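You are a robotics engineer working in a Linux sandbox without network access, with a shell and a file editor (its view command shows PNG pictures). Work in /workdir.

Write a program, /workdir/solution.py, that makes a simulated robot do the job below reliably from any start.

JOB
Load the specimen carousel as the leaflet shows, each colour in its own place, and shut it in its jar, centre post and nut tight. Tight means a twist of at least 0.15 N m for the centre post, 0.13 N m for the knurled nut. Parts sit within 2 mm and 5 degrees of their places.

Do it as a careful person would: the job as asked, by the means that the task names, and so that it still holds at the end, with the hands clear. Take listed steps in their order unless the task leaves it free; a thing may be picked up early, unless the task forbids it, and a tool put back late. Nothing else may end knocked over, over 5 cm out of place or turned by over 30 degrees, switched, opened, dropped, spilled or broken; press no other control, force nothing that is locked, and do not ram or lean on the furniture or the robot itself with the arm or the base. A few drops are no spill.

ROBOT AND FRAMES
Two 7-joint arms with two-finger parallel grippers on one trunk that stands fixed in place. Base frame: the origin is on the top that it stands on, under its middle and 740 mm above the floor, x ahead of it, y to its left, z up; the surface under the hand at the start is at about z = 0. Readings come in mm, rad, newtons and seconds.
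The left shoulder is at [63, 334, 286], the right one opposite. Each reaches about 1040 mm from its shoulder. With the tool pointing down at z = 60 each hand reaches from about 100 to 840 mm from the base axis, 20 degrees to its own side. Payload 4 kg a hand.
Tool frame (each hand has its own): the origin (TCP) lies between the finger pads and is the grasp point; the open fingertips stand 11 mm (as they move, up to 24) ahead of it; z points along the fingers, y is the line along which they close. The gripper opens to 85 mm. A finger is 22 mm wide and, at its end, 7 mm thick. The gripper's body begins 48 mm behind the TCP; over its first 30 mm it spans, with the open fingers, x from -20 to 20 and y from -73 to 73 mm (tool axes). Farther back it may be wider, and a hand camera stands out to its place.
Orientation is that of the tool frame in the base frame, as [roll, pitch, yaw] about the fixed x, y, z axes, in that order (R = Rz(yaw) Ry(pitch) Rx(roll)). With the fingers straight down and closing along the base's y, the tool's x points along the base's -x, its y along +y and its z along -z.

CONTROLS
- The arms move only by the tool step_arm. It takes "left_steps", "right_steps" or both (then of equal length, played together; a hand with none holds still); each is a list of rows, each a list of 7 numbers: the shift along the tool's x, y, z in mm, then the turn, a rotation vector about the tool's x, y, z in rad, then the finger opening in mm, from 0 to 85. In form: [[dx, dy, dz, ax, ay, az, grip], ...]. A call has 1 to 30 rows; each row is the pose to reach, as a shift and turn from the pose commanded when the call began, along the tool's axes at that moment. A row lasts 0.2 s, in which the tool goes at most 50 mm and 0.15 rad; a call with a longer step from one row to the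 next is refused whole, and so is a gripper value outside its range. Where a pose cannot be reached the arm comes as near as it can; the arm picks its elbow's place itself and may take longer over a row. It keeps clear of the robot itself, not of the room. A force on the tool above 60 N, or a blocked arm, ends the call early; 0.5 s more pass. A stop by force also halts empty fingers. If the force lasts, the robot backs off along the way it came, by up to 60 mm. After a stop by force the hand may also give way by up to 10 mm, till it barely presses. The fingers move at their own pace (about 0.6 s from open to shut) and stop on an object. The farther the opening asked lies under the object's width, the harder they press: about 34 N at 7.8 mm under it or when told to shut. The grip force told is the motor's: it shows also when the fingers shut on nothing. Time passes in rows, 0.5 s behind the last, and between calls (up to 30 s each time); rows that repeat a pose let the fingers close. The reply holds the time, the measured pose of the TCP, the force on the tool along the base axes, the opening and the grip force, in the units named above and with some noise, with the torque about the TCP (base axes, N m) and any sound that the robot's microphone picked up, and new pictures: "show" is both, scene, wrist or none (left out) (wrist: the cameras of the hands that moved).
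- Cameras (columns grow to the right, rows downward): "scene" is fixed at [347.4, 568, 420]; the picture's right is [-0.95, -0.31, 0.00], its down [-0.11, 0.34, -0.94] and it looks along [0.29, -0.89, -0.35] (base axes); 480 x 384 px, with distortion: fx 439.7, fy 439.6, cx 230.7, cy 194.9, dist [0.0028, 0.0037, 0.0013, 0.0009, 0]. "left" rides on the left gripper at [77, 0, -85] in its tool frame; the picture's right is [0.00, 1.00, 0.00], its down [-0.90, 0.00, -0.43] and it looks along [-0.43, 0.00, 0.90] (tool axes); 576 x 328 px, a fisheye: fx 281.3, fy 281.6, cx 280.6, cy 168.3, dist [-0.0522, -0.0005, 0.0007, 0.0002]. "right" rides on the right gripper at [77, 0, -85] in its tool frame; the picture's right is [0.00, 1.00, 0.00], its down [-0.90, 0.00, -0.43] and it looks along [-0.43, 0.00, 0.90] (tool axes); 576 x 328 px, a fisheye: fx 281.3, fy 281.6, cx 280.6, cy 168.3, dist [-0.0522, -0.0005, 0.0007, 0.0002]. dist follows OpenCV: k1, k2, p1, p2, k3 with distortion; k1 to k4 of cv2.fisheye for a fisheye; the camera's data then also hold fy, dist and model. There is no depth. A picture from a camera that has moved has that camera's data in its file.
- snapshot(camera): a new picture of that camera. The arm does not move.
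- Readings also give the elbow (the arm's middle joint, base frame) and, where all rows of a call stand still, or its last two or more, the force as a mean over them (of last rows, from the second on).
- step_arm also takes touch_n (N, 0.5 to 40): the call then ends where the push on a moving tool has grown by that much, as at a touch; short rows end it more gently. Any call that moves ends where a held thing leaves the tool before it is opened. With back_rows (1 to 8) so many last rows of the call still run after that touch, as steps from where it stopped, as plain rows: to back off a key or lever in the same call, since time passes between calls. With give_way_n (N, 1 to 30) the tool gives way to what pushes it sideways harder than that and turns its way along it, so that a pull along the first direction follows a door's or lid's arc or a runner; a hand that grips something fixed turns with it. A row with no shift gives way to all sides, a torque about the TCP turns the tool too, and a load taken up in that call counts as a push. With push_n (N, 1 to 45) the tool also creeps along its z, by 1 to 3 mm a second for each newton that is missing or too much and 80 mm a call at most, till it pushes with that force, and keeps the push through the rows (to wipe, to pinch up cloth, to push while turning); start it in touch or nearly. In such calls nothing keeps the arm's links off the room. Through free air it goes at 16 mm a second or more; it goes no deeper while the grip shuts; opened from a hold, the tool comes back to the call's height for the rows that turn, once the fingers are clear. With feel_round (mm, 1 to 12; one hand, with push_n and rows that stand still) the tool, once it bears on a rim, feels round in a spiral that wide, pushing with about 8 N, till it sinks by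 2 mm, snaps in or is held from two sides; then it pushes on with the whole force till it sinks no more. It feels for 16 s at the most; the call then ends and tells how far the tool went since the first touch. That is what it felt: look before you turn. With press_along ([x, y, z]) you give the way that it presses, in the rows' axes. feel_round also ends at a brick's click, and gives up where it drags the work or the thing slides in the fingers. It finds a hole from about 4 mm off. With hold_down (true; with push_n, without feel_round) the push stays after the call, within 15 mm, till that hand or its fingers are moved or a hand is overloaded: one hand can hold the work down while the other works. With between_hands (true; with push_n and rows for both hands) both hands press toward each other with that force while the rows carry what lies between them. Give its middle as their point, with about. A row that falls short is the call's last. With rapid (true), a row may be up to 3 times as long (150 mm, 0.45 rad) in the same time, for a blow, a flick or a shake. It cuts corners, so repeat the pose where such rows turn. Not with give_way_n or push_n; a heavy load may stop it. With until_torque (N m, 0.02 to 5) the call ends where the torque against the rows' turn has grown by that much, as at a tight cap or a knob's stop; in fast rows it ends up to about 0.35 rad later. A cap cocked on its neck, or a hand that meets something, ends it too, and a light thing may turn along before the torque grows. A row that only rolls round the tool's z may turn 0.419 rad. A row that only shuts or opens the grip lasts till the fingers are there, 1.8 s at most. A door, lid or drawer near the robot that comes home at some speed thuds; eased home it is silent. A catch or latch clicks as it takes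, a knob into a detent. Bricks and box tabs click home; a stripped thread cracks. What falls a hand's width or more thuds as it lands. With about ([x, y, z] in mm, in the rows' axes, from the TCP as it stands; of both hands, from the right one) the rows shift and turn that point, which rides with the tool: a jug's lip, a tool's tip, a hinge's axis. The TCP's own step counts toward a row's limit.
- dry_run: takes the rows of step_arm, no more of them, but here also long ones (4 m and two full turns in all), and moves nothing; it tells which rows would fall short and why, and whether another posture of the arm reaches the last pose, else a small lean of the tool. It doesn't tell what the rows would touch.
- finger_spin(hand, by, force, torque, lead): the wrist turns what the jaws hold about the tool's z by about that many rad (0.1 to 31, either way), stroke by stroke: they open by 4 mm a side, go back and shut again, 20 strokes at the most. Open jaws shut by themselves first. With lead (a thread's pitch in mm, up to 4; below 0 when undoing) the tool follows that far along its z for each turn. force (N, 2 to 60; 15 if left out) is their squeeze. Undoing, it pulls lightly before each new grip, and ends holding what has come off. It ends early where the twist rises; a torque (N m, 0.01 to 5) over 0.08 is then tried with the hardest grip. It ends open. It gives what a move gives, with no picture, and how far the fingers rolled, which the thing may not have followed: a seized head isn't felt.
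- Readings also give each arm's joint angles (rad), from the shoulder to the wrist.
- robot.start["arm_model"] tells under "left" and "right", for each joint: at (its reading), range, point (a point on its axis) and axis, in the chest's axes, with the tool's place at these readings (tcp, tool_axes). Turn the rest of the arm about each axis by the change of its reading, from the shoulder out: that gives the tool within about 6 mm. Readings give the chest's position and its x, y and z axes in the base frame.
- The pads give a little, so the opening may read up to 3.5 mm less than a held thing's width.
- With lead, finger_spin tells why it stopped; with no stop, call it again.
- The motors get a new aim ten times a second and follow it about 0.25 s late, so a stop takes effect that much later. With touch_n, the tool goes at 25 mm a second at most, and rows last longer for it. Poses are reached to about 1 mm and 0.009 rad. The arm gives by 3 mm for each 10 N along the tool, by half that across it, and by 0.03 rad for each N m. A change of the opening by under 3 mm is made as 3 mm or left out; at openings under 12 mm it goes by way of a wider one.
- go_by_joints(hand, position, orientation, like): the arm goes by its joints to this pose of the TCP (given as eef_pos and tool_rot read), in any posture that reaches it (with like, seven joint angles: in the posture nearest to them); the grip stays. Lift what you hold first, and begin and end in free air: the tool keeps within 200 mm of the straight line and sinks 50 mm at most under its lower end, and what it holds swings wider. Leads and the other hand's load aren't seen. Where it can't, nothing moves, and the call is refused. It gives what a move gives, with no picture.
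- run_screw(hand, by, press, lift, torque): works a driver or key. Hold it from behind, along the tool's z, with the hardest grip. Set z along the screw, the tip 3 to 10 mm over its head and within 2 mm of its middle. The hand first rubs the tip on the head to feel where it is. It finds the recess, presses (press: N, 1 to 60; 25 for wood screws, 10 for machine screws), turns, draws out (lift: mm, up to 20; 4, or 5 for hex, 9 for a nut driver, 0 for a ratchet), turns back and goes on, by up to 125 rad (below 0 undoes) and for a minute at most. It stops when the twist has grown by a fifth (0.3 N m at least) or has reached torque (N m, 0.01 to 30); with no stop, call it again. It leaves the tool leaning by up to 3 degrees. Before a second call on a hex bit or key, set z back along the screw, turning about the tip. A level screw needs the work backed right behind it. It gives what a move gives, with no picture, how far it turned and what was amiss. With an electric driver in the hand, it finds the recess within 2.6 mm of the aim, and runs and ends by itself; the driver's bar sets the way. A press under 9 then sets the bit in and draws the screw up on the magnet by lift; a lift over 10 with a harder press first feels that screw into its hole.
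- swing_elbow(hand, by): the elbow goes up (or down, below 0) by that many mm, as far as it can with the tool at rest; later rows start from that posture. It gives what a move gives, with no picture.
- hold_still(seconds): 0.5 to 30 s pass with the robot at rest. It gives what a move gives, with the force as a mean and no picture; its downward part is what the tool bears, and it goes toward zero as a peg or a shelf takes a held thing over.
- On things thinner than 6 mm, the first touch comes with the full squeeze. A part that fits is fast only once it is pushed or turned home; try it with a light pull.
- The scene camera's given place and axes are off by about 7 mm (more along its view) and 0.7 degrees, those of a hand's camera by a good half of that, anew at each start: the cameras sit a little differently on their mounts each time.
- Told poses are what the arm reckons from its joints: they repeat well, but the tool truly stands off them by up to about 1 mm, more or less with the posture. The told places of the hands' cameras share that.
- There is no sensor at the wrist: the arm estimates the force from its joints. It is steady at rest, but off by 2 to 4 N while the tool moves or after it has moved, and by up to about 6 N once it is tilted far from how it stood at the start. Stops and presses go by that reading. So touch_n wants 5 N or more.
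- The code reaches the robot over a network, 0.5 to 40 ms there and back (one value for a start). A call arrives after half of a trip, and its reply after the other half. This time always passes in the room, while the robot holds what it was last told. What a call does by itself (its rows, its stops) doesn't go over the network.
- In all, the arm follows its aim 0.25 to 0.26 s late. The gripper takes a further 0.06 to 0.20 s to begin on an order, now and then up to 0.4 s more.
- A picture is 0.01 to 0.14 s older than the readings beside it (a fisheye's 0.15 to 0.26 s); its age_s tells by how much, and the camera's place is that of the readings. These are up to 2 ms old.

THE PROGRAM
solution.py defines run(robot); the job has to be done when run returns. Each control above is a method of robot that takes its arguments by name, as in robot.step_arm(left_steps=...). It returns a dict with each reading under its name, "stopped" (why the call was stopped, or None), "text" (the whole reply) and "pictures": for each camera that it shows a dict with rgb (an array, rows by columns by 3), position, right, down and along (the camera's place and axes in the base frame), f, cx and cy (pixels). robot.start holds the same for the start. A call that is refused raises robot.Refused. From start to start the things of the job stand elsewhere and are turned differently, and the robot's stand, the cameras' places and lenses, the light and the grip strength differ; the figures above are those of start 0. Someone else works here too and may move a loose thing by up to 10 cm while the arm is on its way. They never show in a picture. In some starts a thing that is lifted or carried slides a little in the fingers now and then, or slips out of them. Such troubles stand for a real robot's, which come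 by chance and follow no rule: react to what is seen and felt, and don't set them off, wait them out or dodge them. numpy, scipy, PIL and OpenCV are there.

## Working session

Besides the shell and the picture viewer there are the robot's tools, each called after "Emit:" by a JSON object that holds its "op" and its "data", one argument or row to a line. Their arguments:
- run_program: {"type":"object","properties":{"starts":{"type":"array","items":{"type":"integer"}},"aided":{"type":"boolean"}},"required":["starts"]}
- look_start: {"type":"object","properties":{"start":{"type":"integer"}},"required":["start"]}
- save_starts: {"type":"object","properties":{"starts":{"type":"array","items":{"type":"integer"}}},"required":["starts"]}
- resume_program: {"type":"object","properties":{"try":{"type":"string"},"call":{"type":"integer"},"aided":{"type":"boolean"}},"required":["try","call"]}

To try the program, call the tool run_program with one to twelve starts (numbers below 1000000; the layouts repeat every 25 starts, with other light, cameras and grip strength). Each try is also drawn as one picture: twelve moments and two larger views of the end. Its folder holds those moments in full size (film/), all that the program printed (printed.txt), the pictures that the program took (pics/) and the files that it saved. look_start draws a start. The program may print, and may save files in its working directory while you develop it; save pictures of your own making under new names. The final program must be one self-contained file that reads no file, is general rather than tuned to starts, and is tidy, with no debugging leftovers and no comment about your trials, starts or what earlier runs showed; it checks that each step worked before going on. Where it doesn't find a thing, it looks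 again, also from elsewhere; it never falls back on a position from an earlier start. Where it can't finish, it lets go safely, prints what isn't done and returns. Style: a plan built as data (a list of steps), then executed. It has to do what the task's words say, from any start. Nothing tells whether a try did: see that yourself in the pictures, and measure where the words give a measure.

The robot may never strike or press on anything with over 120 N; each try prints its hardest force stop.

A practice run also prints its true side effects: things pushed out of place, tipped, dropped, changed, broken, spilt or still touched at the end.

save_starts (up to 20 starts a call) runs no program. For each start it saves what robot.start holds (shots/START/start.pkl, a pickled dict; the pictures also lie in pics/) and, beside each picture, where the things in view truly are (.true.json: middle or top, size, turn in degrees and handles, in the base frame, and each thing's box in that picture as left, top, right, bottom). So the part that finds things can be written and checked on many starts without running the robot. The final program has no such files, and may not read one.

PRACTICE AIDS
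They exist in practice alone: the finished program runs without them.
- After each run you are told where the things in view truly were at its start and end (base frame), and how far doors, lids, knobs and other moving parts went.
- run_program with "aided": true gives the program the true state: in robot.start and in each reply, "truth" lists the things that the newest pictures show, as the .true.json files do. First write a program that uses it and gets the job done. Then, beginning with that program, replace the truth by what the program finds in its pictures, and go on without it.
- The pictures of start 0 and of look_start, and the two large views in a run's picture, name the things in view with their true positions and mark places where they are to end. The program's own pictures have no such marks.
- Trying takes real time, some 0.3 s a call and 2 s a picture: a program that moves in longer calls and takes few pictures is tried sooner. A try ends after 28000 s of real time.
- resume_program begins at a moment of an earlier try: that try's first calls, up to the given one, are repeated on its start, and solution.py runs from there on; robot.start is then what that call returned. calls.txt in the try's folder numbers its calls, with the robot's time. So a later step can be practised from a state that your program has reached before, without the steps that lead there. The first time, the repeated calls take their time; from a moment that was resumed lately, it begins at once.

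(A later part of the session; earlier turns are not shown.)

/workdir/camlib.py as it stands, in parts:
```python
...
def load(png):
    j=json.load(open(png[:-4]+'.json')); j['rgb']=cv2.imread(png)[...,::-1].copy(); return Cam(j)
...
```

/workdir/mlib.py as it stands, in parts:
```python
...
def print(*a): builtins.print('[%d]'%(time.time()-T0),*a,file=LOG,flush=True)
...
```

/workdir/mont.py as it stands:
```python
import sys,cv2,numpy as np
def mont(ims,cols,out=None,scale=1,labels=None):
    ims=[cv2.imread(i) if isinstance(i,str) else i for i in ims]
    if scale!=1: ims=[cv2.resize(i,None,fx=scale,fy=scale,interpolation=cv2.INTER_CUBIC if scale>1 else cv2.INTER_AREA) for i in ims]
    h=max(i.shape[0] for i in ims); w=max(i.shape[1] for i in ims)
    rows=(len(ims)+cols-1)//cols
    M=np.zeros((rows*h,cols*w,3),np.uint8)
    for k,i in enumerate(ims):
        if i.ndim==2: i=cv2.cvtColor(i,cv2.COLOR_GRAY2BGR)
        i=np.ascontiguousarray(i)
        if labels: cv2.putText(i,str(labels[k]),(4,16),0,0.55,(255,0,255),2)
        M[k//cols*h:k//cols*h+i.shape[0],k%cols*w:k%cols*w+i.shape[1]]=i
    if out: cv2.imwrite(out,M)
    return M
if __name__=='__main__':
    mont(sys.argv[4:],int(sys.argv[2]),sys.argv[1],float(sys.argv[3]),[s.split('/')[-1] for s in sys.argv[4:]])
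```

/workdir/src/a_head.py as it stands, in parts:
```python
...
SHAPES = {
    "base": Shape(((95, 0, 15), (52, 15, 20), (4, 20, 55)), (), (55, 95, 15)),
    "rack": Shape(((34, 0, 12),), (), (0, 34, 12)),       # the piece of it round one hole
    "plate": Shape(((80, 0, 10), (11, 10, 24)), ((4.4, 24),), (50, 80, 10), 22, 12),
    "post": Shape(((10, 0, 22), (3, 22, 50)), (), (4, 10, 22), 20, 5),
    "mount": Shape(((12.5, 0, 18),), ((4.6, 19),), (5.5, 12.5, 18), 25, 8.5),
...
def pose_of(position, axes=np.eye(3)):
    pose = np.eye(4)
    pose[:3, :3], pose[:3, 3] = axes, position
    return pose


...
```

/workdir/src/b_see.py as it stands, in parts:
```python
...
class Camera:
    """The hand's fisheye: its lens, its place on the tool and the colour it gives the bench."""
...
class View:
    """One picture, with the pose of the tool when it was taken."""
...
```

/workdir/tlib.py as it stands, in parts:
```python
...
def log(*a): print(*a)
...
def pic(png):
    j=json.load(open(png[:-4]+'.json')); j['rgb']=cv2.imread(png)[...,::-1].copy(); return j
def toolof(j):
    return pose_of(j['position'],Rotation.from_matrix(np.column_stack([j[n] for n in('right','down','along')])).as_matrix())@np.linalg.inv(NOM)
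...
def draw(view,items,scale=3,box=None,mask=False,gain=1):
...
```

```bash
cd /workdir; grep -v "spot" runs/010_start220/log.txt | sed -e 's/rot=\[[^]]*,/yaw=/; s/ q=\[[^]]*\]//; s/stopped in row/row/; s/(right hand): the force on the tool changed.*/TOUCH/' | cut -c1-215 | sed -n 19,100p | grep -v "carousel"
```

```text
[178] measure plate shift [0.1  0.21 0.  ] share 1.00 paint 1.00
[184]   #13 step[9] {'touch_n': 8} t=58.8 p=[319.0, -116.9, 35.6] yaw= 0.684] F=[1.0, -0.5, -0.5] Tz=0.01 w=34.3/0 
[188]   #14 step[1] {} t=59.7 p=[319.1, -116.8, 36.9] yaw= 0.684] F=[-0.1, -1.0, 0.0] Tz=0.04 w=21.9/29 
[198]   #15 step[17] {'show': 'wrist'} t=61.1 p=[339.5, -137.6, 113.8] yaw= 0.666] F=[0.3, 0.7, -2.6] Tz=-0.22 w=0.0/21 row 5 (right hand): the held thing left the tool; the commanded pose is now the measured one
[198] TROUBLE the plate slipped out of the fingers
[201]   #16 step[3] {} t=62.3 p=[339.6, -137.9, 153.8] yaw= 0.667] F=[1.0, 0.7, -2.7] Tz=-0.20 w=0.0/21 
[201] === STEP put the plate in its place
[211]   #17 step[10] {'show': 'wrist'} t=65.4 p=[304.1, -139.6, 169.8] yaw= -0.002] F=[2.5, -1.0, 0.1] Tz=0.06 w=85.3/0 
[227]   #18 step[12] {'show': 'wrist'} t=70.8 p=[319.2, -114.9, 81.2] yaw= 0.689] F=[-0.1, -0.8, -1.7] Tz=-0.09 w=33.5/0 
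[227] measure plate shift [ 0.4  -0.35  0.  ] share 1.00 paint 1.00
[233]   #19 step[5] {'show': 'wrist'} t=72.4 p=[319.6, -115.5, 81.0] yaw= 0.689] F=[0.9, 0.9, -2.3] Tz=-0.10 w=33.5/0 
[233] measure plate shift [-0.53 -0.06  0.  ] share 1.00 paint 1.00
[240]   #20 step[10] {'touch_n': 8} t=75.0 p=[318.6, -115.6, 35.8] yaw= 0.689] F=[-0.6, 0.7, -0.4] Tz=0.03 w=33.5/0 
[246]   #21 step[1] {} t=76.2 p=[318.7, -115.7, 35.9] yaw= 0.689] F=[-1.0, 0.0, -0.5] Tz=-0.01 w=21.9/29 
[264]   #22 step[17] {'show': 'wrist'} t=80.1 p=[570.2, -375.5, 103.1] yaw= 0.475] F=[-0.2, -0.1, -6.6] Tz=-0.02 w=21.9/28 
[265] hold plate [ 0.22  0.   35.9 ] shift [ 0.05  0.15 -0.  ] 0.92 free [ 0.04  0.14 -0.24] [-0.08 -0.05  0.  ] 0.89
[287]   #23 step[21] {'touch_n': 7} t=85.2 p=[570.8, -374.9, 56.0] yaw= 0.475] F=[0.9, 0.2, -4.2] Tz=-0.02 w=21.9/29 row 21 TOUCH
[287] lower [0.12 0.38 0.09]
[290]   #24 step[1] {} t=86.2 p=[571.0, -375.0, 56.2] yaw= 0.475] F=[2.8, 0.5, 0.6] Tz=-0.14 w=29.7/0 
[296]   #25 step[4] {'show': 'wrist'} t=87.5 p=[570.6, -375.0, 101.2] yaw= 0.475] F=[0.5, 1.0, -2.3] Tz=-0.12 w=29.7/0 
[296] measure plate shift [0.11 0.07 0.  ] share 1.00 paint 1.00
[296] === STEP screw the centre post tight
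[305]   #26 step[10] {'show': 'wrist'} t=90.2 p=[741.9, -263.9, 73.6] yaw= 0.098] F=[0.1, 0.0, -1.9] Tz=-0.17 w=32.7/0 
[305] measure centre post shift [-1.14  0.74  0.  ] share 0.83 paint 1.00
[313]   #27 step[10] {'touch_n': 8} t=92.8 p=[741.4, -263.9, 28.1] yaw= 0.098] F=[0.3, -0.9, 0.7] Tz=-0.04 w=32.7/0 
[317]   #28 step[1] {} t=94.0 p=[741.4, -264.0, 28.9] yaw= 0.098] F=[0.7, -0.6, 1.5] Tz=-0.09 w=19.7/29 
[333]   #29 step[14] {'show': 'wrist'} t=97.5 p=[572.1, -374.6, 95.7] yaw= -0.08] F=[-0.4, -0.2, -0.1] Tz=-0.15 w=19.7/28 
[333] hold centre post [-0.36  0.   28.9 ] shift [-0.03  0.07  0.  ] 0.85 free [-0.75  0.04  1.02] [0.09 0.18 0.  ] 0.88
[344]   #30 step[11] {'touch_n': 7} t=99.7 p=[572.2, -374.6, 82.5] yaw= -0.078] F=[-0.5, 0.9, -0.6] Tz=-0.11 w=19.7/29 row 8 TOUCH
[344] lower [0.13 0.67 9.45]
[350]   #31 step[2] {'show': 'wrist'} t=100.6 p=[572.2, -374.7, 82.6] yaw= -0.078] F=[-0.5, 0.9, -0.7] Tz=-0.11 w=19.7/29 
[563]   #32 fing[0] {'by': 12.6, 'force': 15, 'torque': 0.24, 'lead': 1.25} t=149.1 p=[571.0, -375.4, 81.0] yaw= 3.023] F=[-0.6, 1.0, -0.7] Tz=-0.15 w=29.7/0 fingers rolled: 12.601 strokes: 5
[563] spun [-1.07 -0.13  7.95]
[569]   #33 step[2] {'show': 'wrist'} t=150.0 p=[571.0, -375.3, 81.0] yaw= 3.023] F=[1.0, 0.9, -1.3] Tz=-0.24 w=29.7/0 
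[823]   #34 fing[0] {'by': 12.6, 'force': 15, 'torque': 0.24, 'lead': 1.25} t=207.6 p=[571.5, -374.8, 79.6] yaw= 2.979] F=[0.2, 0.7, -1.3] Tz=-0.10 w=29.7/0 fingers rolled: 12.601 strokes: 5
[823] spun [-0.57  0.47  6.55]
[828]   #35 step[2] {'show': 'wrist'} t=208.5 p=[571.5, -374.8, 79.6] yaw= 2.979] F=[0.1, 0.7, -1.3] Tz=-0.09 w=29.7/0 
[978]   #36 fing[0] {'by': 12.6, 'force': 15, 'torque': 0.24, 'lead': 1.25} t=243.2 p=[571.2, -375.1, 79.4] yaw= -0.714] F=[-0.1, -0.6, -1.5] Tz=-0.07 w=29.7/0 fingers rolled: 3.7 strokes: 4 stopped: the twist at th
[978] spun [-0.87  0.17  6.35]
[982]   #37 step[2] {'show': 'wrist'} t=244.1 p=[571.2, -375.1, 79.4] yaw= -0.714] F=[-0.1, -0.6, -1.4] Tz=-0.07 w=29.7/0 
[984]   #38 step[1] {} t=244.8 p=[571.2, -375.1, 79.4] yaw= -0.714] F=[-0.1, -0.6, -1.4] Tz=-0.06 w=29.7/0 
[989]   #39 step[4] {'show': 'wrist'} t=246.2 p=[571.8, -375.2, 124.6] yaw= -0.714] F=[1.2, 0.8, -1.7] Tz=-0.01 w=29.7/0 
[989] measure centre post shift [-0.3 -0.1  0. ] share 0.76 paint 1.00
[989] === STEP put the lid in its place
[1000]   #40 step[10] {'show': 'wrist'} t=249.3 p=[739.3, -543.3, 123.0] yaw= -0.297] F=[0.4, 1.0, -0.4] Tz=-0.11 w=39.7/0 
[1000] measure lid shift [0.09 0.95 0.  ] share 0.78 paint 1.00
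[1007]   #41 step[10] {'touch_n': 8} t=251.8 p=[742.5, -543.3, 78.1] yaw= -0.299] F=[0.8, 0.2, -2.1] Tz=-0.14 w=39.7/0 
[1011]   #42 step[1] {} t=253.0 p=[742.8, -543.5, 78.5] yaw= -0.299] F=[0.4, 0.2, -2.0] Tz=-0.20 w=28.1/29 
[1020]   #43 step[14] {'show': 'wrist'} t=254.8 p=[706.9, -513.5, 185.6] yaw= -0.26] F=[-0.3, 0.3, -1.9] Tz=0.00 w=0.0/24 row 6 (right hand): the held thing left the tool; the commanded pose is now the measured one
[1020] TROUBLE the lid slipped out of the fingers
[1023]   #44 step[3] {} t=255.9 p=[707.0, -513.3, 225.6] yaw= -0.26] F=[-0.1, -0.5, -2.3] Tz=-0.11 w=0.0/24 
[1023] === STEP put the lid in its place
[1032]   #45 step[9] {'show': 'wrist'} t=258.9 p=[670.0, -516.3, 170.2] yaw= 0.0] F=[0.5, -1.1, -1.3] Tz=-0.15 w=85.3/0 
[1045]   #46 step[8] {'show': 'wrist'} t=262.8 p=[767.6, -534.3, 124.0] yaw= -0.27] F=[0.5, 0.0, -1.6] Tz=-0.09 w=40.8/0 
[1045] measure lid shift [-0.49  0.11  0.  ] share 0.87 paint 1.00
[1050]   #47 step[9] {'touch_n': 8} t=265.2 p=[775.1, -535.8, 79.6] yaw= -0.27] F=[-0.4, -0.5, -1.0] Tz=-0.15 w=40.5/0 
[1055]   #48 step[1] {} t=266.3 p=[775.2, -535.7, 79.9] yaw= -0.279] F=[0.2, 0.1, -1.5] Tz=-0.22 w=28.1/29 
[1069]   #49 step[15] {'show': 'wrist'} t=270.0 p=[571.5, -375.2, 138.2] yaw= -0.078] F=[1.4, -0.8, -3.7] Tz=-0.12 w=28.1/28 
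[1069] hold lid [-14.18   0.    78.63] shift [ 0.07 -0.17 -0.  ] 0.55 free [-0.36  0.2  -1.57] [ 0.05 -1.19 -0.  ] 0.66
[1091]   #50 step[19] {'touch_n': 7} t=274.7 p=[571.0, -375.3, 95.9] yaw= -0.079] F=[0.9, 0.2, -3.1] Tz=0.08 w=28.1/29 row 19 TOUCH
[1091] lower [-0.28 -0.12 -0.3 ]
[1105]   #51 step[8] {'push_n': 15} t=276.9 p=[571.1, -375.3, 95.8] yaw= -0.079] F=[-5.1, 0.7, 13.0] Tz=0.09 w=28.1/29 
[1105] pressed [-0.18 -0.12 -0.4 ]
[1110]   #52 step[1] {} t=277.6 p=[571.1, -375.3, 95.8] yaw= -0.079] F=[-4.6, 0.7, 11.3] Tz=0.09 w=28.1/29 
[1116]   #53 step[1] {} t=279.1 p=[571.2, -375.2, 96.0] yaw= -0.079] F=[0.3, -0.1, 1.1] Tz=0.17 w=35.6/0 
[1120]   #54 step[4] {'show': 'wrist'} t=280.5 p=[571.3, -375.0, 134.2] yaw= -0.079] F=[1.6, -0.6, -2.4] Tz=-0.19 w=35.6/0 
[1120] TROUBLE the arm didn't get where it was sent (None)
[1124]   #55 step[3] {} t=281.6 p=[571.4, -374.7, 173.8] yaw= -0.079] F=[-0.1, -0.8, -2.0] Tz=-0.28 w=35.6/0 
[1124] === STEP put the lid in its place
[1129]   #56 step[6] {'show': 'wrist'} t=283.6 p=[571.0, -375.6, 138.7] yaw= -0.086] F=[-1.4, 1.1, -1.0] Tz=-0.06 w=39.7/0 
[1129] measure lid shift [0.25 0.28 0.  ] share 0.67 paint 1.00
[1134]   #57 step[10] {'touch_n': 8} t=286.2 p=[571.8, -374.9, 93.3] yaw= -0.086] F=[1.2, -1.5, -1.3] Tz=-0.12 w=39.7/0 
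[1140]   #58 step[1] {} t=287.1 p=[572.0, -375.1, 93.9] yaw= -0.086] F=[0.5, -2.0, 0.3] Tz=-0.14 w=28.1/29 
[1149]   #59 step[8] {'show': 'wrist'} t=289.3 p=[571.5, -375.0, 135.0] yaw= -0.086] F=[0.8, -0.9, -2.4] Tz=-0.19 w=28.1/29 
[1149] hold lid [-0.2   0.   77.59] shift [-0.   0.2  0. ] 0.68 free [-0.78  0.23 -0.63] [-0.12 -1.    0.  ] 0.72
[1171]   #60 step[19] {'touch_n': 7} t=294.0 p=[571.8, -375.4, 93.9] yaw= -0.086] F=[-1.3, -0.1, -3.5] Tz=0.00 w=28.1/29 row 19 TOUCH
```

```bash
cd /workdir; for s in 213 214 217 219; do echo $s; grep "felt\|spun\|lower\|rolled" runs/010_start$s/log.txt | sed -e 's/.*Tz=/Tz=/; s/ q=\[[^]]*\]//; s/^\[[0-9]*\]//' | head -14 | tr '\n' ';' | cut -c1-900; echo; done; for s in 213 214 215 216 217 218 219 221 222 223 224; do echo -n "$s "; awk '/TROUBLE/{exit} /hold/{print}' runs/010_start$s/log.txt | sed -e 's/^\[[0-9]*\] hold//; s/\[[^]]*\] shift//; s/  */ /g' | tr '\n' ';'; echo; done
```

```text
213
 lower [ 0.95  1.9  -0.2 ]; lower [ 0.28  1.41 -0.2 ]; lower [0.16 0.97 4.39]; felt [-1.44  0.87  3.79];Tz=-0.02 w=29.1/0 fingers rolled: 12.601 strokes: 5; spun [-2.24  1.17  2.59];Tz=-0.11 w=29.7/0 fingers rolled: 12.078 strokes: 6 stopped: the twist at the wrist rose to the torque asked for; spun [-2.44  1.27  1.19]; lower [-0.43 -0.02 -0.04]; lower [-0.6  -0.26  0.34]; lower [-0.03  0.42 -0.2 ]; lower [ 0.29 -0.59 -0.08]; lower [0.46 0.44 0.07];

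214
 lower [-1.15 -0.39 10.3 ]; felt [-1.35 -1.09  0.2 ]; lower [ 0.1  -0.39  4.73];Tz=0.02 w=30.0/0 fingers rolled: 12.601 strokes: 5; spun [ 0.7  -0.39  2.03];Tz=0.03 w=30.5/0 fingers rolled: 11.973 strokes: 6 stopped: the twist at the wrist rose to the torque asked for; spun [ 1.   -0.49  0.63]; lower [-0.46  0.45  0.54]; lower [ 0.02 -0.27  0.12]; lower [-0.46 -0.48  0.11]; lower [-0.13 -0.29 -0.15]; lower [-0.25 -0.46 -0.24];

217
 lower [-0.54 -1.39 -0.  ]; lower [-0.42 -1.5   5.41];Tz=-0.04 w=29.5/0 fingers rolled: 12.601 strokes: 5; spun [-0.72 -1.4   3.11];Tz=0.05 w=29.5/0 fingers rolled: 12.601 strokes: 5; spun [-0.92 -1.5   0.91];Tz=0.06 w=30.0/0 fingers rolled: 7.487 strokes: 5 stopped: it turns too hard, or the strokes slip, at about 0.22 N m; spun [-0.72 -1.4   0.71]; lower [-0.11 -0.09  0.52]; lower [ 0.2  -0.23 -0.24]; lower [-0.29  0.04  0.04]; lower [-0.26 -0.01 -0.05]; lower [ 0.22 -0.27 -0.29];

219
 lower [ 0.5  -0.41  0.1 ]; lower [-0.31 -0.15  4.36]; felt [-0.81 -0.05  4.06];Tz=0.10 w=31.2/0 fingers rolled: 12.601 strokes: 5; spun [-0.81  0.25  0.56];Tz=0.09 w=31.2/0 fingers rolled: 12.601 strokes: 5; spun [-0.81 -0.15 -1.64];Tz=-0.08 w=30.8/0 fingers rolled: 3.63 strokes: 5 stopped: it turns too hard, or the strokes slip, at about 0.20 N m; spun [-1.01 -0.65 -1.54]; lower [-0.05  0.12  0.34]; lower [0.25 0.74 0.18]; lower [-0.08 -0.3   0.4 ]; lower [-0.41 -0.12 -0.6 ]; lower [0.08 0.22 0.14];

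213  plate [-0.18 0.44 0. ] 0.92 free [-0.16 0.44 -0.24] [-0.03 -0.17 0. ] 0.93; plate [-0.06 -0. 0. ] 0.89 free [-0.05 -0. -0.32] [-0.02 -0.1 -0. ] 0.88; plate [-0.55 0.42 -0. ] 0.92 free [-0.56 0.43 0. ] [ 0. -0.16 0. ] 0.94; centre post [-0.13 0.48 -0. ] 0.76 free [-1.16 0.52 1.62] [-0.06 0.29 0. ] 0.87; lid [-0.43 0.63 -0. ] 0.62 free [-1.13 0.63 -0.39] [ 0.1 -1.08 0. ] 0.71;
214  plate [-0.21 0.02 0. ] 0.85 free [-0.3 -0.01 0.29] [ 0.13 -0.02 -0. ] 0.85; centre post [ 0.46 0.12 -0. ] 0.69 free [-0.73 -0.09 1.8 ] [ 0.26 -0.02 -0. ] 0.87; lid [-0.61 -0.46 0. ] 0.65 free [-1.31 -0.33 0.05] [-0.26 -0.87 0. ] 0.67;
215  plate [ 0.17 -0.15 0. ] 0.82 free [ 0.13 -0.21 0.24] [-0.17 -0.58 -0. ] 0.88; black mount [ 0.45 -0.25 0. ] 0.89 free [-0.1 -0.19 0.4 ] [-0.24 -0.6 0. ] 0.89; black mount [-0.21 -0.17 -0. ] 0.79 free [-1.64 -0.16 1.31] [ 0.05 -1.13 -0. ] 0.95;
216  plate [ 0.32 -0.01 -0. ] 0.92 free [ 0.32 -0.02 -0.02] [-0.03 -0.16 0. ] 0.91; plate [-0.04 0.05 -0. ] 0.86 free [-0.07 0.1 -0.14] [ 0.07 0.08 -0. ] 0.82; plate [0.06 0.08 0. ] 0.92 free [ 0.06 0.07 -0.06] [ 0. -0.01 0. ] 0.91; black mount [1.04 0.02 0. ] 0.99 free [ 0.71 -0.02 0.31] [ 0.13 -0.33 0. ] 0.99; black mount [0. 0.06 0. ] 0.93 free [-0.69 -0.02 0.77] [ 0.27 -0.46 -0. ] 0.96;
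217  plate [ 0.13 -0.11 -0. ] 0.85 free [ 0.09 -0.11 0.21] [ 0.03 -0.04 -0. ] 0.88; centre post [-0.55 0.08 -0. ] 0.72 free [-1.67 -0.12 1.42] [ 0.33 -0.3 0. ] 0.88; lid [-0.55 0.08 -0. ] 0.75 free [-0.64 0.04 0.38] [-0.1 -0.08 0. ] 0.75;
218  plate [-0.22 0.29 -0. ] 0.83 free [-0.2 0.27 0.02] [-0.06 0.05 0. ] 0.85; yellow stub [0.47 0.18 0. ] 0.67 free [-1.11 0.2 1.47] [ 0.05 -2.94 -0. ] 0.77;
219  plate [ 0.09 -0.07 0. ] 0.93 free [ 0.05 -0.07 0.15] [-0.14 -0.13 -0. ] 0.94; centre post [-0.46 0.01 0. ] 0.80 free [-1.31 -0.01 1.43] [ 0.04 0.55 -0. ] 0.86; lid [-0.67 -0.04 0. ] 0.64 free [-0.8 -0.04 0.39] [ 0.2 -0.11 0. ] 0.72;
221  plate [-0.03 0.05 -0. ] 0.82 free [-0.07 0.02 0.34] [-0.06 -0.16 0. ] 0.89; black mount [1.08 0.04 0. ] 0.95 free [0.43 0.01 0.17] [ 0.11 -1.53 0. ] 1.00; black mount [-0.09 0.04 0. ] 0.88 free [-0.96 0. 0.95] [ 0.1 -0.74 0. ] 0.90;
222  plate [ 0.14 -0.06 0. ] 0.92 free [ 0.14 -0.14 -0.09] [-0.26 -0.01 -0. ] 0.96; black mount [-0.08 -0.13 0. ] 0.78 free [-0.49 -0.17 0.92] [ 0. 2.27 -0. ] 0.87; black mount [ 0.27 -0.13 -0. ] 0.83 free [-1.1 -0.17 1.39] [-0. -1.11 -0. ] 0.95;
223  plate [ 0.08 -0.38 -0. ] 0.88 free [ 0.08 -0.4 -0.1 ] [-0.18 -0.43 -0. ] 0.86; yellow stub [ 1.24 -0.11 0. ] 0.53 free [ 0.62 -0.07 2.2 ] [ 0.01 3.86 -0. ] 0.69;
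224  plate [ 0.25 -0.09 0. ] 0.91 free [ 0.27 -0.1 -0.34] [-0.01 -0.23 -0. ] 0.94; black mount [ 0.44 -0.1 -0. ] 0.92 free [-0.18 -0.08 0.53] [-0.1 -0.5 -0. ] 0.92; black mount [-0.19 -0.03 0. ] 0.91 free [-1.13 -0.08 0.84] [ 0.02 -0.9 -0. ] 0.96;
```

```bash
cd /workdir; cat >> tlib.py <<'EOF'
class Run:
    def __init__(s,d):
        s.d=d if '/' in d else '/workdir/runs/'+d; s.meta=pickle.load(open(s.d+'/meta.pkl','rb')); s.j0=pic(s.d+'/pics/000_right.png')
        s.pics=[int(f.split('/')[-1][:3]) for f in sorted(glob.glob(s.d+'/pics/*_right.png'))][1:]
    def view(s,n):
        m=s.meta[n]; last=s.meta[max(s.meta)]; cam=Camera(s.j0,toolof(s.j0)); cam.mount,cam.grey=last['mount'],last['grey']
        return View(cam,cv2.imread(s.d+'/pics/%03d_right.png'%n)[...,::-1].copy(),pose_of(m['pos'],Rotation.from_euler('xyz',m['rot']).as_matrix()),m['width'])
    def held(s,n):
        m=s.meta[n]; return (SHAPES[m['parts'][m['held']][0]],s.view(n).tool@m['hold']) if m['held'] else None
    def show(s,n,scale=1,box=None,over=True):
        h=s.held(n); im=draw(s.view(n),[h] if h and over else [],scale,box); cv2.putText(im,s.d[-3:]+' #%d'%n,(4,14),0,.5,(255,0,255),1); return im
def sheet(ims,cols,out='v/m1.png'):
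    ims=ims+[0*ims[0]]*(-len(ims)%cols); cv2.imwrite('/workdir/'+out,np.vstack([np.hstack(ims[i:i+cols]) for i in range(0,len(ims),cols)]))
EOF
for s in 213 216; do grep -v "spot" runs/010_start$s/log.txt | grep -m12 "show.*w=2[12]\|carousel\|calibrated" | cut -c1-110; done
python3 - <<'EOF'
from tlib import *
a=Run('010_start213'); b=Run('010_start218'); c=Run('010_start220'); d=Run('010_start216')
n=[k for k in a.pics if a.meta[k]['held']=='plate'][0]; k=[k for k in d.pics if d.meta[k]['held']=='black mount']
sheet([a.show(n),b.show(22),c.show(49),c.show(54),d.show(k[0]),d.show(k[1])],3)
EOF
```

```text
[80] calibrated [ 569.47 -380.68    0.  ] 0.991304347826087 [ 74.13  -2.65 -81.9 ] [153. 158. 161.]
[193]   #15 step[16] {'show': 'wrist'} t=56.9 p=[571.2, -379.0, 101.8] rot=[-3.14, -0.012, 0.386] F=[0.7, -1.7
[193] carousel [ 569.31 -381.16    0.  ] 54.9 shift [-0.16 -0.48  0.  ] share 0.48
[207]   #16 step[12] {'show': 'wrist'} t=60.0 p=[406.1, -198.4, 50.6] rot=[3.141, -0.01, 0.356] F=[-0.7, -1.6,
[239] carousel [ 569.15 -380.35    0.04] 54.9 shift [-0.07 -0.44  0.04] share 1.00
[280]   #25 step[15] {'show': 'wrist'} t=79.7 p=[570.8, -378.8, 102.6] rot=[-3.138, -0.011, 0.379] F=[-0.6, -0
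[280] carousel [ 569.67 -380.8     0.  ] 54.9 shift [ 0.52 -0.44 -0.04] share 0.56
[313] carousel [ 569.52 -380.75   -0.02] 55.0 shift [-0.15  0.05 -0.02] share 1.00
[347] carousel [ 569.23 -380.74    0.31] 55.1 shift [-0.29  0.01  0.32] share 0.98
[1027] carousel [ 567.68 -380.07   -0.34] 53.7 shift [-1.54  0.67 -0.65] share 0.96
[1061] carousel [ 569.17 -380.19    0.32] 54.9 shift [ 1.49 -0.12  0.65] share 0.77
[1150] carousel [ 568.06 -380.36    0.08] 55.0 shift [-1.12 -0.17 -0.23] share 0.87
[95] calibrated [ 586.51 -349.82    0.  ] 1.0 [ 75.83   0.02 -82.89] [179. 194. 203.]
[209]   #15 step[17] {'show': 'wrist'} t=62.8 p=[588.7, -348.6, 103.2] rot=[-3.138, -0.01, 0.304] F=[0.0, 0.0,
[209] carousel [ 586.18 -349.84   -0.  ] 49.8 shift [-0.34 -0.01 -0.  ] share 0.40
[221]   #16 step[11] {'show': 'wrist'} t=65.7 p=[453.1, -198.3, 51.6] rot=[-3.138, -0.005, 0.325] F=[0.3, -0.9
[256] carousel [ 586.31 -349.5    -0.22] 48.9 shift [ 0.45 -0.21 -0.22] share 1.00
[291]   #25 step[13] {'show': 'wrist'} t=84.5 p=[587.9, -348.3, 102.3] rot=[-3.14, 0.0, 0.302] F=[0.2, -0.9, -
[291] carousel [ 586.09 -349.71    0.  ] 48.9 shift [-0.22 -0.21  0.22] share 0.68
[324] carousel [ 586.53 -349.57   -0.12] 49.6 shift [ 0.44  0.14 -0.12] share 1.00
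[403] carousel [ 586.54 -349.72    0.14] 49.7 shift [ 0.01 -0.16  0.25] share 0.99
[569] carousel [ 586.27 -350.59    0.24] 51.2 shift [-0.26 -0.86  0.1 ] share 0.98
[638] carousel [ 586.35 -350.58   -0.09] 51.4 shift [ 0.08  0.01 -0.33] share 0.99
[710] carousel [ 586.28 -350.58    0.13] 51.4 shift [-0.07  0.    0.22] share 0.98Traceback (most recent call last):
  File "<stdin>", line 3, in <module>
KeyError: 95
```

View /workdir/v/m1.png

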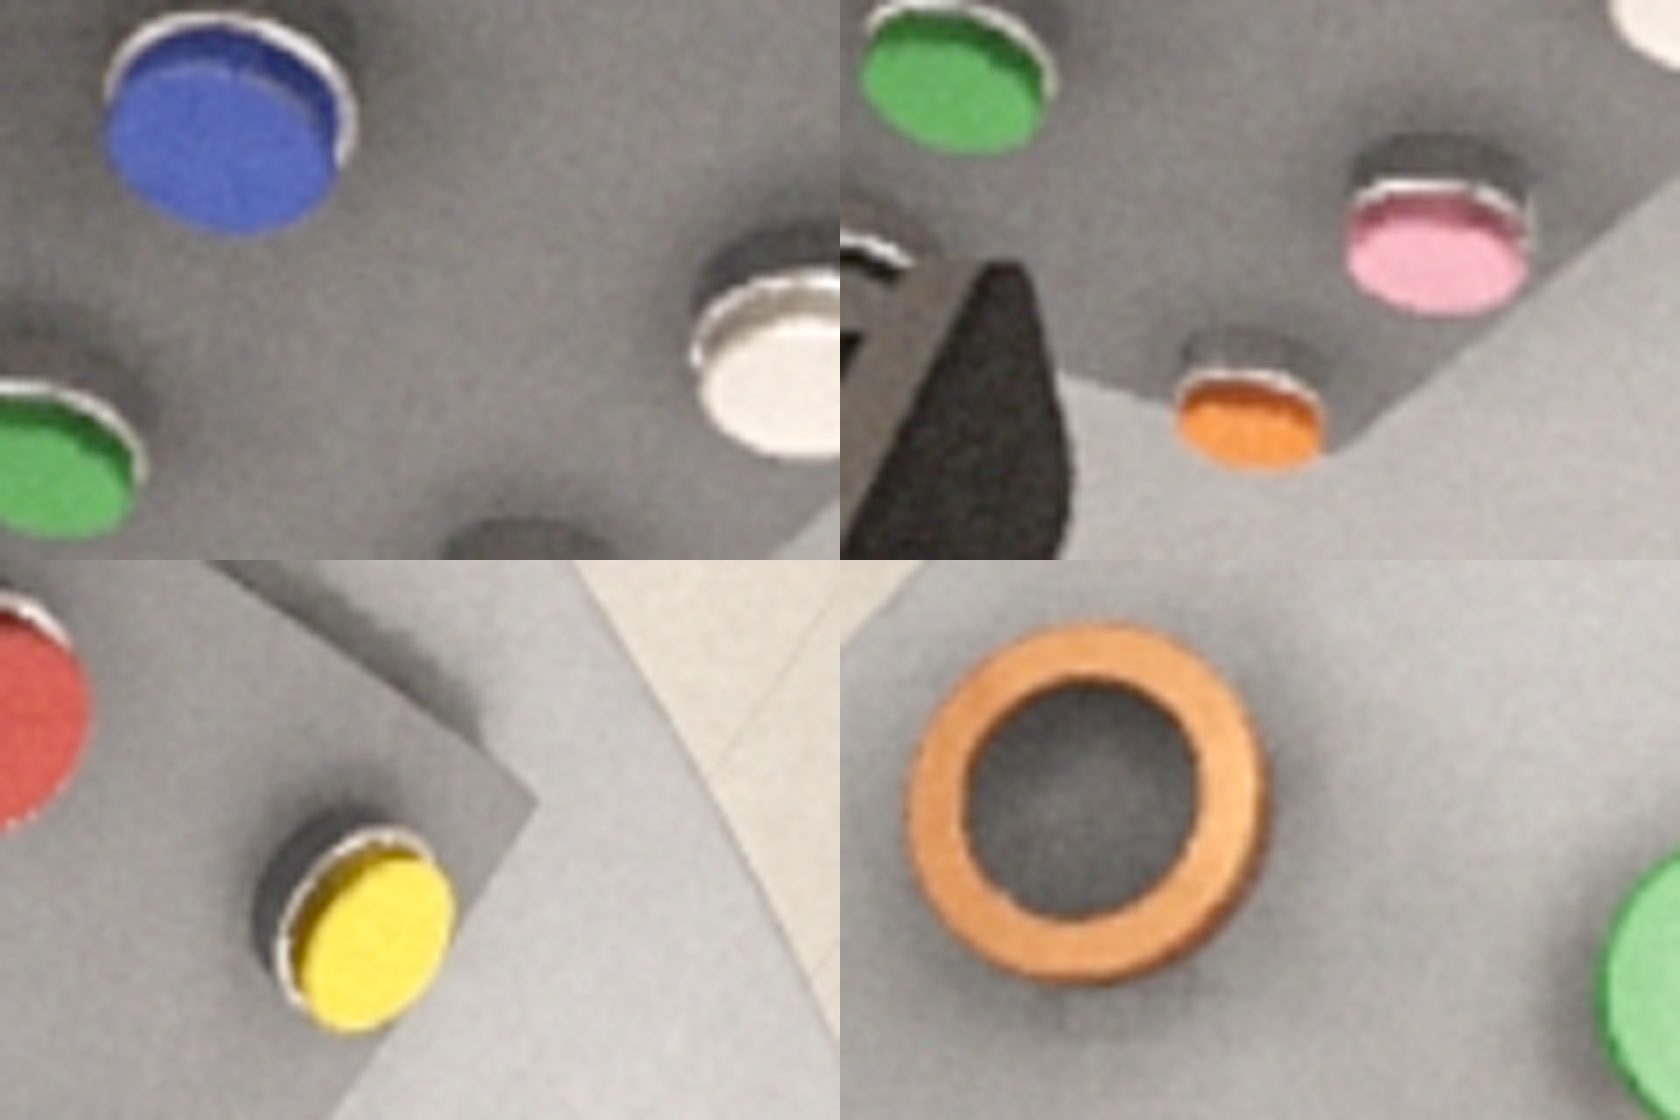

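```bash
cd /workdir; ls runs/010_start213/pics | grep right.png | head -12 | tr '\n' ' '; sed -n 1,9p runs/010_start213/calls.txt | tr '\n' ';'; echo; for s in 213 216 217; do grep "#[2-6] " runs/010_start$s/log.txt | sed -e 's/F=.*q=/q=/' | cut -c1-170; done; grep -c "#" runs/010_start213/log.txt; wc -l runs/010_start213/calls.txt
```

```text
000_right.png 005_right.png 006_right.png 007_right.png 009_right.png 010_right.png 012_right.png 013_right.png 015_right.png 017_right.png 021_right.png 022_right.png 1 3.0 s step_arm;2 4.1 s step_arm;3 8.6 s go_by_joints;4 9.5 s step_arm;5 11.4 s step_arm;6 14.0 s step_arm;7 16.1 s step_arm;8 20.4 s step_arm;9 23.8 s step_arm;
[7]   #2 step[3] {} t=4.1 p=[262.2, -749.1, 399.8] rot=[-3.14, -0.002, 3.14] q=[-1.2  0.4 -0.1  1.1  0.   1.7 -2.1] 
[19]   #3 go_b[0] {} t=8.6 p=[407.5, -169.7, 341.1] rot=[3.138, -0.442, 0.002] q=[ 0.3 -0.1 -0.3  1.9  0.3  1.  -0.7] 
[23]   #4 step[2] {'show': 'wrist'} t=9.5 p=[407.3, -169.5, 341.1] rot=[3.14, -0.451, 0.0] q=[ 0.3 -0.1 -0.3  1.9  0.3  0.9 -0.7] 
[29]   #5 step[7] {'show': 'wrist'} t=11.4 p=[487.5, -38.4, 191.5] rot=[-3.138, -0.445, -0.003] q=[ 0.6  0.4 -0.3  1.8  0.7  0.7 -1.3] 
[36]   #6 step[10] {'show': 'wrist'} t=14.0 p=[627.4, -359.2, 270.4] rot=[-3.135, -0.443, -0.005] q=[-0.4  0.4 -0.5  1.6  0.3  0.7 -0.2] 
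[11]   #2 step[3] {} t=4.4 p=[436.2, -323.6, 400.9] rot=[3.14, 0.002, 3.142] q=[-0.9  0.6 -1.7  1.4  0.6  1.8  2.5] 
[34]   #3 go_b[0] {} t=14.4 p=[406.2, -169.1, 340.3] rot=[3.138, -0.444, 0.0] q=[ 0.2 -0.1 -0.4  1.9  0.3  0.9 -0.7] 
[39]   #4 step[2] {'show': 'wrist'} t=15.3 p=[408.1, -170.0, 340.3] rot=[-3.135, -0.443, -0.004] q=[ 0.2 -0.1 -0.4  1.9  0.3  0.9 -0.7] 
[45]   #5 step[7] {'show': 'wrist'} t=17.4 p=[487.5, -38.7, 190.7] rot=[-3.135, -0.443, -0.004] q=[ 0.6  0.4 -0.3  1.8  0.7  0.7 -1.3] 
[54]   #6 step[10] {'show': 'wrist'} t=19.9 p=[627.8, -359.6, 270.2] rot=[-3.133, -0.441, -0.004] q=[-0.4  0.4 -0.5  1.6  0.3  0.7 -0.2] 
[10]   #2 step[2] {} t=3.7 p=[513.1, -424.6, 400.1] rot=[3.141, 0.002, -3.138] q=[ 0.4  0.5  1.1  1.1 -0.4  1.8 -2.6] 
[24]   #3 go_b[0] {} t=9.6 p=[407.5, -169.9, 341.1] rot=[-3.14, -0.445, 0.004] q=[ 0.3 -0.1 -0.3  1.9  0.3  0.9 -0.7] 
[30]   #4 step[2] {'show': 'wrist'} t=10.6 p=[408.2, -170.0, 340.4] rot=[-3.14, -0.445, -0.007] q=[ 0.3 -0.1 -0.3  1.9  0.3  0.9 -0.7] 
[36]   #5 step[7] {'show': 'wrist'} t=12.6 p=[488.9, -40.2, 190.1] rot=[-3.14, -0.445, -0.007] q=[ 0.6  0.4 -0.3  1.8  0.7  0.7 -1.3] 
[45]   #6 step[10] {'show': 'wrist'} t=15.2 p=[627.2, -361.8, 270.5] rot=[-3.138, -0.444, -0.007] q=[-0.4  0.4 -0.5  1.6  0.3  0.7 -0.2] 
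92
92 runs/010_start213/calls.txt
```

```bash
cd /workdir; python3 - <<'EOF'
s=open('tlib.py').read()
s=s.replace("""        s.pics=[int(f.split('/')[-1][:3]) for f in sorted(glob.glob(s.d+'/pics/*_right.png'))][1:]""","""        import re; s.pics=[int(n) for n in re.findall(r"#(\\d+) [^\\n]*'show'",open(s.d+'/log.txt').read())]
        F=sorted(glob.glob(s.d+'/pics/*_right.png'),key=lambda f:int(f.split('/')[-1].split('_')[0]))[1:]; s.file=dict(zip(s.pics,F)); s.pics=[n for n in s.pics if n in s.meta]""")
s=s.replace("cv2.imread(s.d+'/pics/%03d_right.png'%n)","cv2.imread(s.file[n])")
open('tlib.py','w').write(s)
EOF
python3 - <<'EOF'
from tlib import *
a=Run('010_start213'); b=Run('010_start218'); c=Run('010_start220'); d=Run('010_start216'); print(len(a.pics),len(a.file))
n=[k for k in a.pics if a.meta[k]['held']=='plate'][0]; k=[k for k in d.pics if d.meta[k]['held']=='black mount']
sheet([a.show(n),b.show(22),c.show(49),c.show(54),d.show(k[0]),d.show(k[1])],3,'v/m2.png')
EOF
```

```text
39 39
```

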